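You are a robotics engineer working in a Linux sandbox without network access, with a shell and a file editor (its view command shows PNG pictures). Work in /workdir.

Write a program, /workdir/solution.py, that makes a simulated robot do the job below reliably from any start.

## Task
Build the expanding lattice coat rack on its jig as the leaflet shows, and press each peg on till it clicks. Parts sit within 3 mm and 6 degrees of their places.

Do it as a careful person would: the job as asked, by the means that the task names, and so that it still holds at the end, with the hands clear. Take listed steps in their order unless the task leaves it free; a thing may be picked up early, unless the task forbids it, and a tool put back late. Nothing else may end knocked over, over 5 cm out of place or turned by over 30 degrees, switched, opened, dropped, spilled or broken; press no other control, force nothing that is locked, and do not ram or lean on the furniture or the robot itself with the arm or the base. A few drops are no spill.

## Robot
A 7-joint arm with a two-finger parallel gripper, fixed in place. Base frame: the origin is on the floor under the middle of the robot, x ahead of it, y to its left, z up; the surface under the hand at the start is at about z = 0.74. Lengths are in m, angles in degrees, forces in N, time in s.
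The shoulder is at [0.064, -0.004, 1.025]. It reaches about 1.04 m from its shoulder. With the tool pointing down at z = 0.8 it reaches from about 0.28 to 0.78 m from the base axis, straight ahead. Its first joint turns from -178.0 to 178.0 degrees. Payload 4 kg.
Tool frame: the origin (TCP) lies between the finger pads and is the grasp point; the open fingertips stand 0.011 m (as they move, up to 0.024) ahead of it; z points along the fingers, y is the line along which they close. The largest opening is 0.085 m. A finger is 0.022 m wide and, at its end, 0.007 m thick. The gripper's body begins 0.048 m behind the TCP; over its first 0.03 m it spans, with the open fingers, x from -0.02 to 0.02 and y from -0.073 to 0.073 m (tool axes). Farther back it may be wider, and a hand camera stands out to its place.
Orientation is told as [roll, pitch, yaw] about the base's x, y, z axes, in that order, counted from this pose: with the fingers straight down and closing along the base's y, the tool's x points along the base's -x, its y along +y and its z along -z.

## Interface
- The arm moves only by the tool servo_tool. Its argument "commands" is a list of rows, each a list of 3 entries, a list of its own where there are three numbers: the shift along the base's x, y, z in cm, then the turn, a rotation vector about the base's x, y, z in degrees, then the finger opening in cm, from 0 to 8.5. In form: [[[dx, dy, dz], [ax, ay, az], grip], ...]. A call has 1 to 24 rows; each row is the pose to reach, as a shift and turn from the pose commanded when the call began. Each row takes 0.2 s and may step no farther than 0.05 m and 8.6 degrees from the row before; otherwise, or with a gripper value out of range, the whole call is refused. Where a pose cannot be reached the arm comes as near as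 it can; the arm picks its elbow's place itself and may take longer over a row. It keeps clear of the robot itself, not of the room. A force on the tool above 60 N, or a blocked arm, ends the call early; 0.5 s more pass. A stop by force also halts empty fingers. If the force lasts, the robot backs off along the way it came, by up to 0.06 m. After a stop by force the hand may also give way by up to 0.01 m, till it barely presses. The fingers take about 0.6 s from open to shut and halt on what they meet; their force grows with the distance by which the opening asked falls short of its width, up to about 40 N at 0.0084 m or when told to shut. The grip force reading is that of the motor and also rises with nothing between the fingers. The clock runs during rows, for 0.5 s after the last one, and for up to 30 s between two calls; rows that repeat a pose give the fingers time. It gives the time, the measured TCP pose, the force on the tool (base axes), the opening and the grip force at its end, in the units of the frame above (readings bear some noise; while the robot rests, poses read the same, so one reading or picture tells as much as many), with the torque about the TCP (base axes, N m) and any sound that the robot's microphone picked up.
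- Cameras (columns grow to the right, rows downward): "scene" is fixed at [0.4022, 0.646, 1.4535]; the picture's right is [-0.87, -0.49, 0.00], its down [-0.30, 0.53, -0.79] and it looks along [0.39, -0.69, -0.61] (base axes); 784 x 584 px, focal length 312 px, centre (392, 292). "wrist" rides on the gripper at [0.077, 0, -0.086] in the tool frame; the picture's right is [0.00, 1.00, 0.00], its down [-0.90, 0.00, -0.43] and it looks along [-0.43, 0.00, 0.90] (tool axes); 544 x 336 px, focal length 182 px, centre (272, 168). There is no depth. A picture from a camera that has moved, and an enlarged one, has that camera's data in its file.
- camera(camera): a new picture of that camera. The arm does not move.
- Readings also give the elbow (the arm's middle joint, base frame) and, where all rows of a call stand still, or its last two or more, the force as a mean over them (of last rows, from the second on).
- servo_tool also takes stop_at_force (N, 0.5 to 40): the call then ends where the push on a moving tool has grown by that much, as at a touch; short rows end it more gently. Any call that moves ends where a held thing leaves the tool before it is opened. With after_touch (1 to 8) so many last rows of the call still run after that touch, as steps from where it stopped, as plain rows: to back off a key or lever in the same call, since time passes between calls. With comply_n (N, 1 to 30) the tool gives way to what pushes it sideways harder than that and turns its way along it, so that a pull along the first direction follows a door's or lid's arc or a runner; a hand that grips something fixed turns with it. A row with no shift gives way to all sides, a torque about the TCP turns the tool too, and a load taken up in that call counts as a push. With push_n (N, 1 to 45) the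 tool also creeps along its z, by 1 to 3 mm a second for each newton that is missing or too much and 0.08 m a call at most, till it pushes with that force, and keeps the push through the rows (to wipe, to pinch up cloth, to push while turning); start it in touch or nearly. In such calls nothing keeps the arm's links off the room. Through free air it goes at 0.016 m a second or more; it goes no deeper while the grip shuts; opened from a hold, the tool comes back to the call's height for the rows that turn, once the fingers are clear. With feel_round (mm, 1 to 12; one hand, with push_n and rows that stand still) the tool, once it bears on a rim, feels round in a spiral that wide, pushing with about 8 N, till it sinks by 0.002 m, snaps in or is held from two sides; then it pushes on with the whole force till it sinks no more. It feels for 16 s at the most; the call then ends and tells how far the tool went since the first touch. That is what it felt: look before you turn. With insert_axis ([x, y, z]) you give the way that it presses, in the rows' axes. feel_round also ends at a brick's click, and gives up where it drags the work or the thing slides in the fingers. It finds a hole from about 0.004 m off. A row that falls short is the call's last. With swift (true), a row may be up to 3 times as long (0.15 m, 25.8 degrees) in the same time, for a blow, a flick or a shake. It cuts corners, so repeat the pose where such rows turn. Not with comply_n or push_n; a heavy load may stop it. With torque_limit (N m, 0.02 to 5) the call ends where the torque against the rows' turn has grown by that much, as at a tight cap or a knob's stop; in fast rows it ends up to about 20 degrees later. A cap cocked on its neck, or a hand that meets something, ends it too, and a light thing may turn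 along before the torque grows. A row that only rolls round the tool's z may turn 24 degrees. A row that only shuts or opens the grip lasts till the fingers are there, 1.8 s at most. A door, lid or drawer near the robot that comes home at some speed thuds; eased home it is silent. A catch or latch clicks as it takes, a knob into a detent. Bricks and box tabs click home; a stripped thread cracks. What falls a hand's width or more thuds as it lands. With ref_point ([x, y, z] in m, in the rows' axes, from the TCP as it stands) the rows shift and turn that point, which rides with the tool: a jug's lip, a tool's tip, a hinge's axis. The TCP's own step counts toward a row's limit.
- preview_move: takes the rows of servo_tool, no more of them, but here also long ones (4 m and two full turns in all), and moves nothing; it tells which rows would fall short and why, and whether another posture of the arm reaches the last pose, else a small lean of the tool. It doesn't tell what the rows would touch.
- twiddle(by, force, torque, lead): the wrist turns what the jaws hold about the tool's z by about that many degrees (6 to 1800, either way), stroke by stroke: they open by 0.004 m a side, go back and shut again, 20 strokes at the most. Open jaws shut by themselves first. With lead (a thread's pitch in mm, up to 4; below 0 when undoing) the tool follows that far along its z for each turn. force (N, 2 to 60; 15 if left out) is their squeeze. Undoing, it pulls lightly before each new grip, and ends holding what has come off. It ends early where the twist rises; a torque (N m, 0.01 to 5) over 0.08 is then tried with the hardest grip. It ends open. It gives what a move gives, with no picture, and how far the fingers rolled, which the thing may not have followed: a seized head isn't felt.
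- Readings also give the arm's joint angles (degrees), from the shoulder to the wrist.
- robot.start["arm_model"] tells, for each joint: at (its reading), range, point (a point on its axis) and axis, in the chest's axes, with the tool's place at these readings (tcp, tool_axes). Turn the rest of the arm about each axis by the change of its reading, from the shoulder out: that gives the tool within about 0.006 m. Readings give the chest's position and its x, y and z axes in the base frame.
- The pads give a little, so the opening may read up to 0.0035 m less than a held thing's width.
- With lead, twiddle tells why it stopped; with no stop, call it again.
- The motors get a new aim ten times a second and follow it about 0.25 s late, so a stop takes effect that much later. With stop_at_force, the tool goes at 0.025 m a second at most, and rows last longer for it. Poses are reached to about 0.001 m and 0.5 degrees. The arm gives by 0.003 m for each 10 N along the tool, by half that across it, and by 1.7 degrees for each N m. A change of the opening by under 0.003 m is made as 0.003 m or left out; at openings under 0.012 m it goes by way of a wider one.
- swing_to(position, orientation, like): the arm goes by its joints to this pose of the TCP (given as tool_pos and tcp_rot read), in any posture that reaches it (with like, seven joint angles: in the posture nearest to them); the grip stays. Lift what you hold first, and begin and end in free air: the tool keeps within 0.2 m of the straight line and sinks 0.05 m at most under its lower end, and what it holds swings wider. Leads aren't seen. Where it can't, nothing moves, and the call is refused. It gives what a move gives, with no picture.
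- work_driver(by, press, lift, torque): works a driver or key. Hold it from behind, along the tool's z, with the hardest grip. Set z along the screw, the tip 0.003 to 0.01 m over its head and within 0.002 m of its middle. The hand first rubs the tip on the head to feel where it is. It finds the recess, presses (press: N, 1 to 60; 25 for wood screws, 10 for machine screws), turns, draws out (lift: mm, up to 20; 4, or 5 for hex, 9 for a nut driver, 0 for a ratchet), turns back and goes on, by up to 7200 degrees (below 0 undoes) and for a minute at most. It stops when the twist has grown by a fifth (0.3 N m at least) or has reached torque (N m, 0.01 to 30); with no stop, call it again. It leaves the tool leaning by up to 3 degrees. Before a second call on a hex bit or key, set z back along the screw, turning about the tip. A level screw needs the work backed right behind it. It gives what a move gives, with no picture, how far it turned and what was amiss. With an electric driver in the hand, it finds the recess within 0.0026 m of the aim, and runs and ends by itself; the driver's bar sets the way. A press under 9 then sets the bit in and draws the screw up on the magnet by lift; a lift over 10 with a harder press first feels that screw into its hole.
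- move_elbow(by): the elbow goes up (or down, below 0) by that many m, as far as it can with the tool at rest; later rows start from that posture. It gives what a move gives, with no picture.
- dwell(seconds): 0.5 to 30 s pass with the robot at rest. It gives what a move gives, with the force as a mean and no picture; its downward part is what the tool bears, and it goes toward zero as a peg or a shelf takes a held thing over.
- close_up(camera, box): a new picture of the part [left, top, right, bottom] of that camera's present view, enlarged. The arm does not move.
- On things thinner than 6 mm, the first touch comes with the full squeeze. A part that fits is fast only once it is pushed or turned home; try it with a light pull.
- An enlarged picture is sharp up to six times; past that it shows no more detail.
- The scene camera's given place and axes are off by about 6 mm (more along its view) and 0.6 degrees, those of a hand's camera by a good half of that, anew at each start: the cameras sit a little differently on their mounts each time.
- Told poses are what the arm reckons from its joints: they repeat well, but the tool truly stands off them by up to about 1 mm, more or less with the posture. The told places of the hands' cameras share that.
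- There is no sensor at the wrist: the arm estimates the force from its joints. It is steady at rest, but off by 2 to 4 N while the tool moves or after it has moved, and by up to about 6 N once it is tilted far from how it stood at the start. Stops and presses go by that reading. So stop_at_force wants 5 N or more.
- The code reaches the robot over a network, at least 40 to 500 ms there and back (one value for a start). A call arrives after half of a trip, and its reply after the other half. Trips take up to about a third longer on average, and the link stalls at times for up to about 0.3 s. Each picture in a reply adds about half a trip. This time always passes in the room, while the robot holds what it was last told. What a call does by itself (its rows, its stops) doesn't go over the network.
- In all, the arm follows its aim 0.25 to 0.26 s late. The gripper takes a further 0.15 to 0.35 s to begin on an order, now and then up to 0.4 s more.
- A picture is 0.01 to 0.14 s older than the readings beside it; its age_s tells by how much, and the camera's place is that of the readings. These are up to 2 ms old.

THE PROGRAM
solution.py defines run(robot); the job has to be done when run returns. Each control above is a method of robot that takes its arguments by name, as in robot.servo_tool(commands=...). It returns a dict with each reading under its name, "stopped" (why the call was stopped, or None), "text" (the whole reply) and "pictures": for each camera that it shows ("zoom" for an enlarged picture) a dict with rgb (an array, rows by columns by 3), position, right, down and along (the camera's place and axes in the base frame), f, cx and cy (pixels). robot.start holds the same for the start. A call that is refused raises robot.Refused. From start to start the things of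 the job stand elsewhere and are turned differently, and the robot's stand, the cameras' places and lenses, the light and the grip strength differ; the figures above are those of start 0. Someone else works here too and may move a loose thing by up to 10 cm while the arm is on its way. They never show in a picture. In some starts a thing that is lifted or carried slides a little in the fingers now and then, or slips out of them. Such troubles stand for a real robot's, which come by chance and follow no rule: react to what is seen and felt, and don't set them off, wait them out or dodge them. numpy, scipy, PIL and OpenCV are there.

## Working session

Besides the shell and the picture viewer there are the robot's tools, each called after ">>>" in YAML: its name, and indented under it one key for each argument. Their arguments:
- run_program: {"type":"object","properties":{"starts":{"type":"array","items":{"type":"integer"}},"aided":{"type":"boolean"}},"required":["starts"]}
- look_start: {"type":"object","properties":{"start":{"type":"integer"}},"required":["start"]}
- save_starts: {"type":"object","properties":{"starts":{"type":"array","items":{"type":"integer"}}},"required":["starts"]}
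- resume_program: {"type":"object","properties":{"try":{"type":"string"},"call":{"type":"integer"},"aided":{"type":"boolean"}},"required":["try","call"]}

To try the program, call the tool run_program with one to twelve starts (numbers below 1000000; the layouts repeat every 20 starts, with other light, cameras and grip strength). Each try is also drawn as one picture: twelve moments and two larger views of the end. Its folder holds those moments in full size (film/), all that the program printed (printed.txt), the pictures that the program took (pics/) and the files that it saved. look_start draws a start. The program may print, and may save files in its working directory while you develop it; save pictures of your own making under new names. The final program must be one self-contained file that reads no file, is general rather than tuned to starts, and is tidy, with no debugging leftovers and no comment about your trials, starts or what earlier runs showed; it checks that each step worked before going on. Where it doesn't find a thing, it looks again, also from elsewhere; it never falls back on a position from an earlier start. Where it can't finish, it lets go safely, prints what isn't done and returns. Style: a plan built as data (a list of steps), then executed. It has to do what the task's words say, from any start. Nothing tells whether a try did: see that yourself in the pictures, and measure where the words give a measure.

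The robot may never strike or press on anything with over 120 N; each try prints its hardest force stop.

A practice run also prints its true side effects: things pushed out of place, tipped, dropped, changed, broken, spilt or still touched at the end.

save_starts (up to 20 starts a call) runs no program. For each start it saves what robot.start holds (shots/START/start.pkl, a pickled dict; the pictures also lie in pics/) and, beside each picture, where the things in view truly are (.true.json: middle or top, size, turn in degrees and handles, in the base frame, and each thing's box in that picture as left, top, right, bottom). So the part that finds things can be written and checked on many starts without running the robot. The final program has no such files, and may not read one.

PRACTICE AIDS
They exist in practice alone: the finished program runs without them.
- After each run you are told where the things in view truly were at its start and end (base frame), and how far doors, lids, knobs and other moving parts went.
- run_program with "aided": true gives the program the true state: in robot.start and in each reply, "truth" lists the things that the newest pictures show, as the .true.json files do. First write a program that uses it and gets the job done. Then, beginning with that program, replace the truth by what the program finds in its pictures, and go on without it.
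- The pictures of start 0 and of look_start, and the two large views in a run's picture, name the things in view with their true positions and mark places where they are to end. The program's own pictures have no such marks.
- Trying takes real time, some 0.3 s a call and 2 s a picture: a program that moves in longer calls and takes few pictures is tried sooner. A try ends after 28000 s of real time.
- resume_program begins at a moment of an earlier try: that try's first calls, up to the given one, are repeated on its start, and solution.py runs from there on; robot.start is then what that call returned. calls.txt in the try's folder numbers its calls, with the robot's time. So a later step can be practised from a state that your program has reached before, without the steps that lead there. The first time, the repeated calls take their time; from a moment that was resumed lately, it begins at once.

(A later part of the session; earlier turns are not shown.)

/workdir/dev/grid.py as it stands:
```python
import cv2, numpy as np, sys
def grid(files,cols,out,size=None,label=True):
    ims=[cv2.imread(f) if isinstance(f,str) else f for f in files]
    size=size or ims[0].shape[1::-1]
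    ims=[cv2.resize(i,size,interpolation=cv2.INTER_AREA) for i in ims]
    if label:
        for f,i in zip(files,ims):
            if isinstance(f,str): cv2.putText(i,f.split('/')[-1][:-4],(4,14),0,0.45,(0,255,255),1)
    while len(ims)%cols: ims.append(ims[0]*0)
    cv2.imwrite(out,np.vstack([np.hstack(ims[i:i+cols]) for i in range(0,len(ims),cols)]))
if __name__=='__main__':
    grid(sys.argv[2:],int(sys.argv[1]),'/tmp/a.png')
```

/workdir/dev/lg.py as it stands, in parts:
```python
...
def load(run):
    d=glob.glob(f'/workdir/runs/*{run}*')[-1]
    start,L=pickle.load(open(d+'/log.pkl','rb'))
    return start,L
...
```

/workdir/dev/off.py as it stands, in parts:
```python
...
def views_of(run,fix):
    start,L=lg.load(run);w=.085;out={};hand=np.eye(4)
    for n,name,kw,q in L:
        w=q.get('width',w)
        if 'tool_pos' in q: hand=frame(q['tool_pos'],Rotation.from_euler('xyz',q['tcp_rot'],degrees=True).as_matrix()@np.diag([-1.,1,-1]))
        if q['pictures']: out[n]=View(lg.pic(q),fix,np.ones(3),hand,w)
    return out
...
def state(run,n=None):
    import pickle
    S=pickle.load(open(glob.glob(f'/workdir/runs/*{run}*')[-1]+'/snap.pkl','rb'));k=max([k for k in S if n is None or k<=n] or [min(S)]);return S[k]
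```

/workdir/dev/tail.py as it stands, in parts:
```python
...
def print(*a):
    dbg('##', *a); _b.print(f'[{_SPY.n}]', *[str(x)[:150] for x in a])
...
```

View /tmp/a.png

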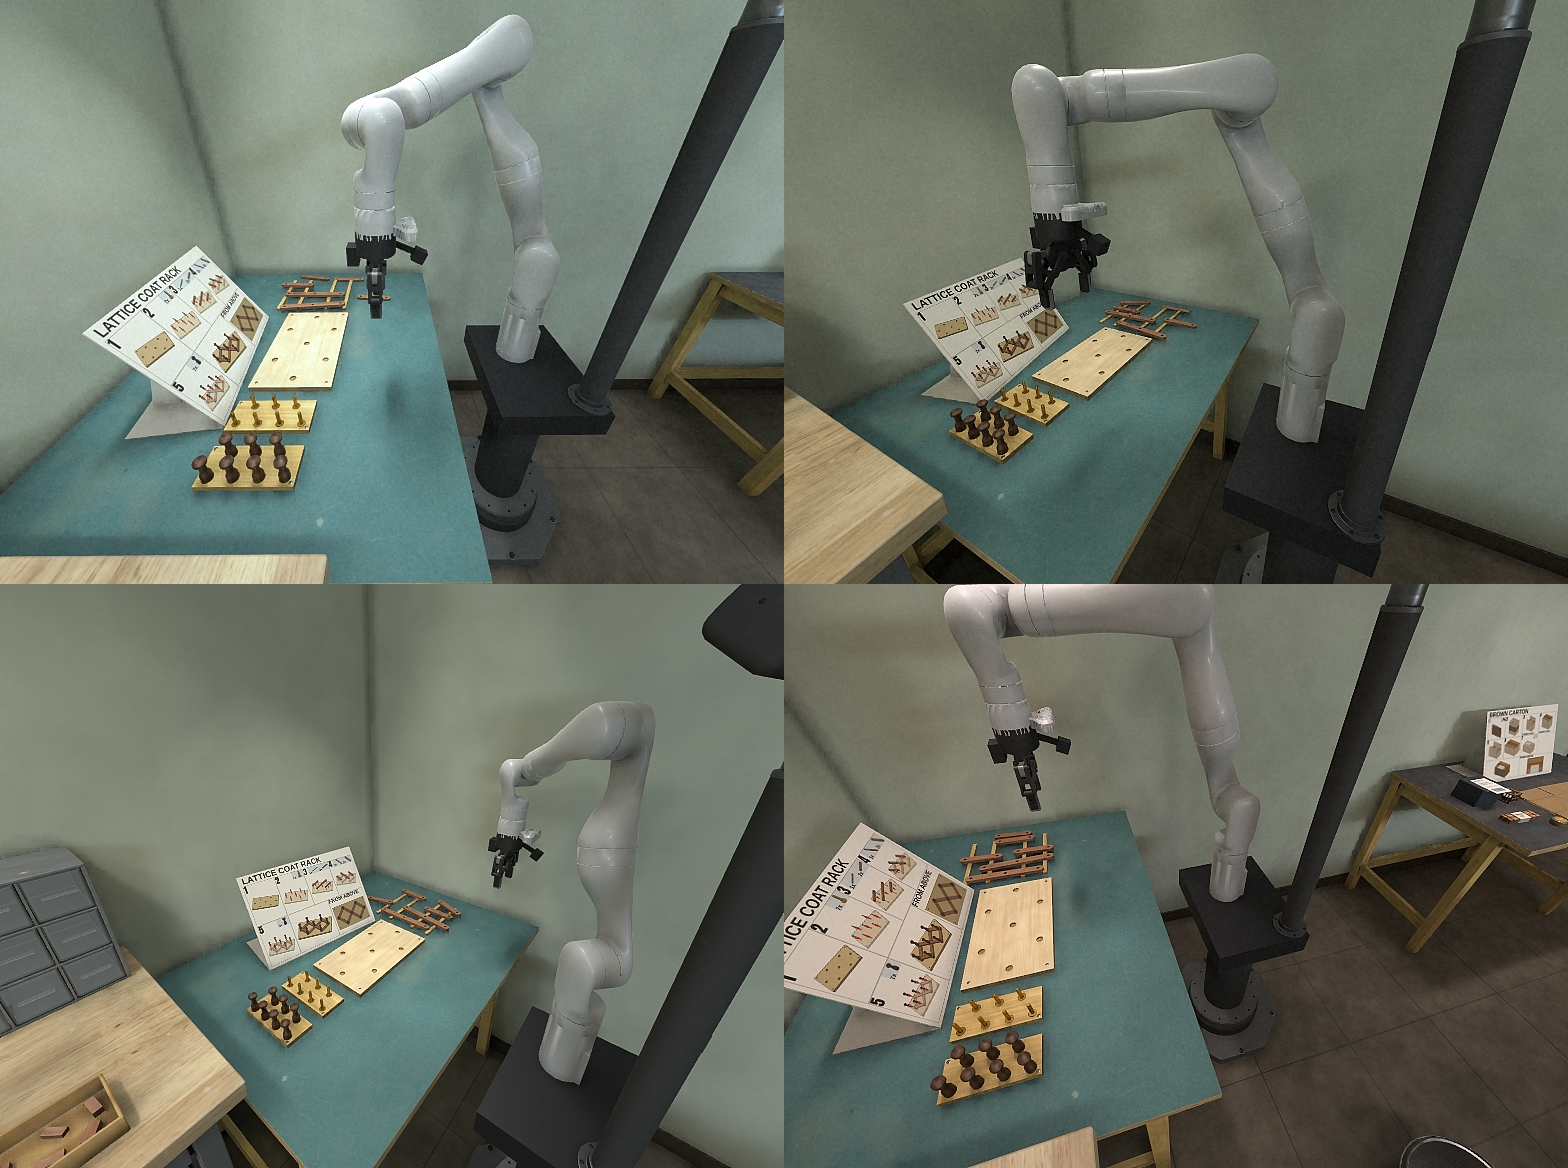

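```bash
cd /workdir; python3 - <<'E'
import numpy as np,pickle
from scipy.optimize import least_squares
for s,px in ((5,[(222,429),(267,317),(196,246),(82,333)]),(8,[(270,386),(375,332),(350,263),(236,293)])):
    p=pickle.load(open(f'shots/{s}/start.pkl','rb'))['pictures']['scene']
    def corners(x):
        c=np.array([x[0],x[1],.74]);d=np.array([-np.sin(x[2]),np.cos(x[2]),0]);b=np.array([np.cos(x[2]),np.sin(x[2]),0])
        u=b*np.sin(x[3])+np.array([0,0,np.cos(x[3])])
        return np.array([c+d*x[4]/2,c-d*x[4]/2,c-d*x[4]/2+u*x[5],c+d*x[4]/2+u*x[5]])
    def f(x):
        P=corners(x)-p['position'];d=P@p['along']
        return (np.c_[p['cx']+p['f']*(P@p['right'])/d,p['cy']+p['f']*(P@p['down'])/d]-px).ravel()
    r=least_squares(f,[.8,0,0,.4,.4,.3]);print(s,r.x.round(3),np.degrees(r.x[2:4]).round(1),r.fun.round(1));print(corners(r.x).round(3))
E
```

```text
5 [0.792 0.018 0.145 0.501 0.433 0.304] [ 8.3 28.7] [ 0.  -0.4 -0.1  0.6  0.2 -0.6 -0.1  0.4]
[[ 0.76   0.232  0.74 ]
 [ 0.823 -0.197  0.74 ]
 [ 0.967 -0.176  1.006]
 [ 0.905  0.253  1.006]]
8 [ 0.841  0.012 -0.142  0.494  0.439  0.302] [-8.1 28.3] [ 0.  -1.2  0.3  1.4 -0.2 -1.8 -0.1  1.6]
[[ 0.872  0.229  0.74 ]
 [ 0.81  -0.205  0.74 ]
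 [ 0.952 -0.226  1.005]
 [ 1.014  0.209  1.005]]
```

```bash
cd /workdir
python3 - <<'E'
exec(open('/workdir/dev/off.py').read())
import pickle
for run,n in (('012_start3',9),('011_start1',9),('010_start1',17),('009_start2',9),('009_start7',9),('009_start16',9),('009_start39',9)):
    try: g=state(run)['gains']
    except Exception as e: g=np.ones(3)
    V=views_of(run,np.eye(4));v=V[n];rgb=v.rgb*g
    t=np.log(rgb+6);red=t[...,0]-t[...,1];yel=t[...,1]-t[...,2]
    m=(abs(red)<.1)&(abs(yel)<.14)&(t[...,1]>4.7)
    m2=m.copy();m2[:,130:414]=0
    print(run,g,m2.sum(),np.percentile(red[m2],[5,50,95]),np.percentile(yel[m2],[5,50,95]),np.percentile(rgb[...,1][m2],[5,50,95]),'jig',rgb[60,272])
E
```

```text
012_start3 [1.03 1.   0.94] 14601 [-0.02 -0.01  0.01] [0.05 0.06 0.08] [157.67 206.3  216.43] jig [192.82 181.31 142.77]
011_start1 [0.94 1.   1.05] 12705 [-0.03 -0.02 -0.  ] [0.04 0.05 0.07] [143.82 180.18 189.58] jig [164.16 151.96 120.78]
010_start1 [1. 1. 1.] 17338 [-0.05  0.04  0.05] [0.09 0.1  0.13] [131.17 201.74 215.31] jig [210.97 183.74 136.63]
009_start2 [1. 1. 1.] 9346 [-0.    0.    0.02] [0.06 0.06 0.1 ] [108.23 179.78 186.79] jig [161.81 148.78 115.32]
009_start7 [1. 1. 1.] 11311 [0.02 0.03 0.04] [0.07 0.08 0.09] [171.05 214.01 219.67] jig [178.72 157.37 119.86]
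009_start16 [1. 1. 1.] 13332 [-0.04 -0.03 -0.01] [0.03 0.04 0.06] [144.6  187.16 200.44] jig [163.56 155.11 123.4 ]
009_start39 [1. 1. 1.] 12642 [0.   0.02 0.03] [0.08 0.09 0.1 ] [177.67 215.82 231.85] jig [187.15 166.95 124.44]
```

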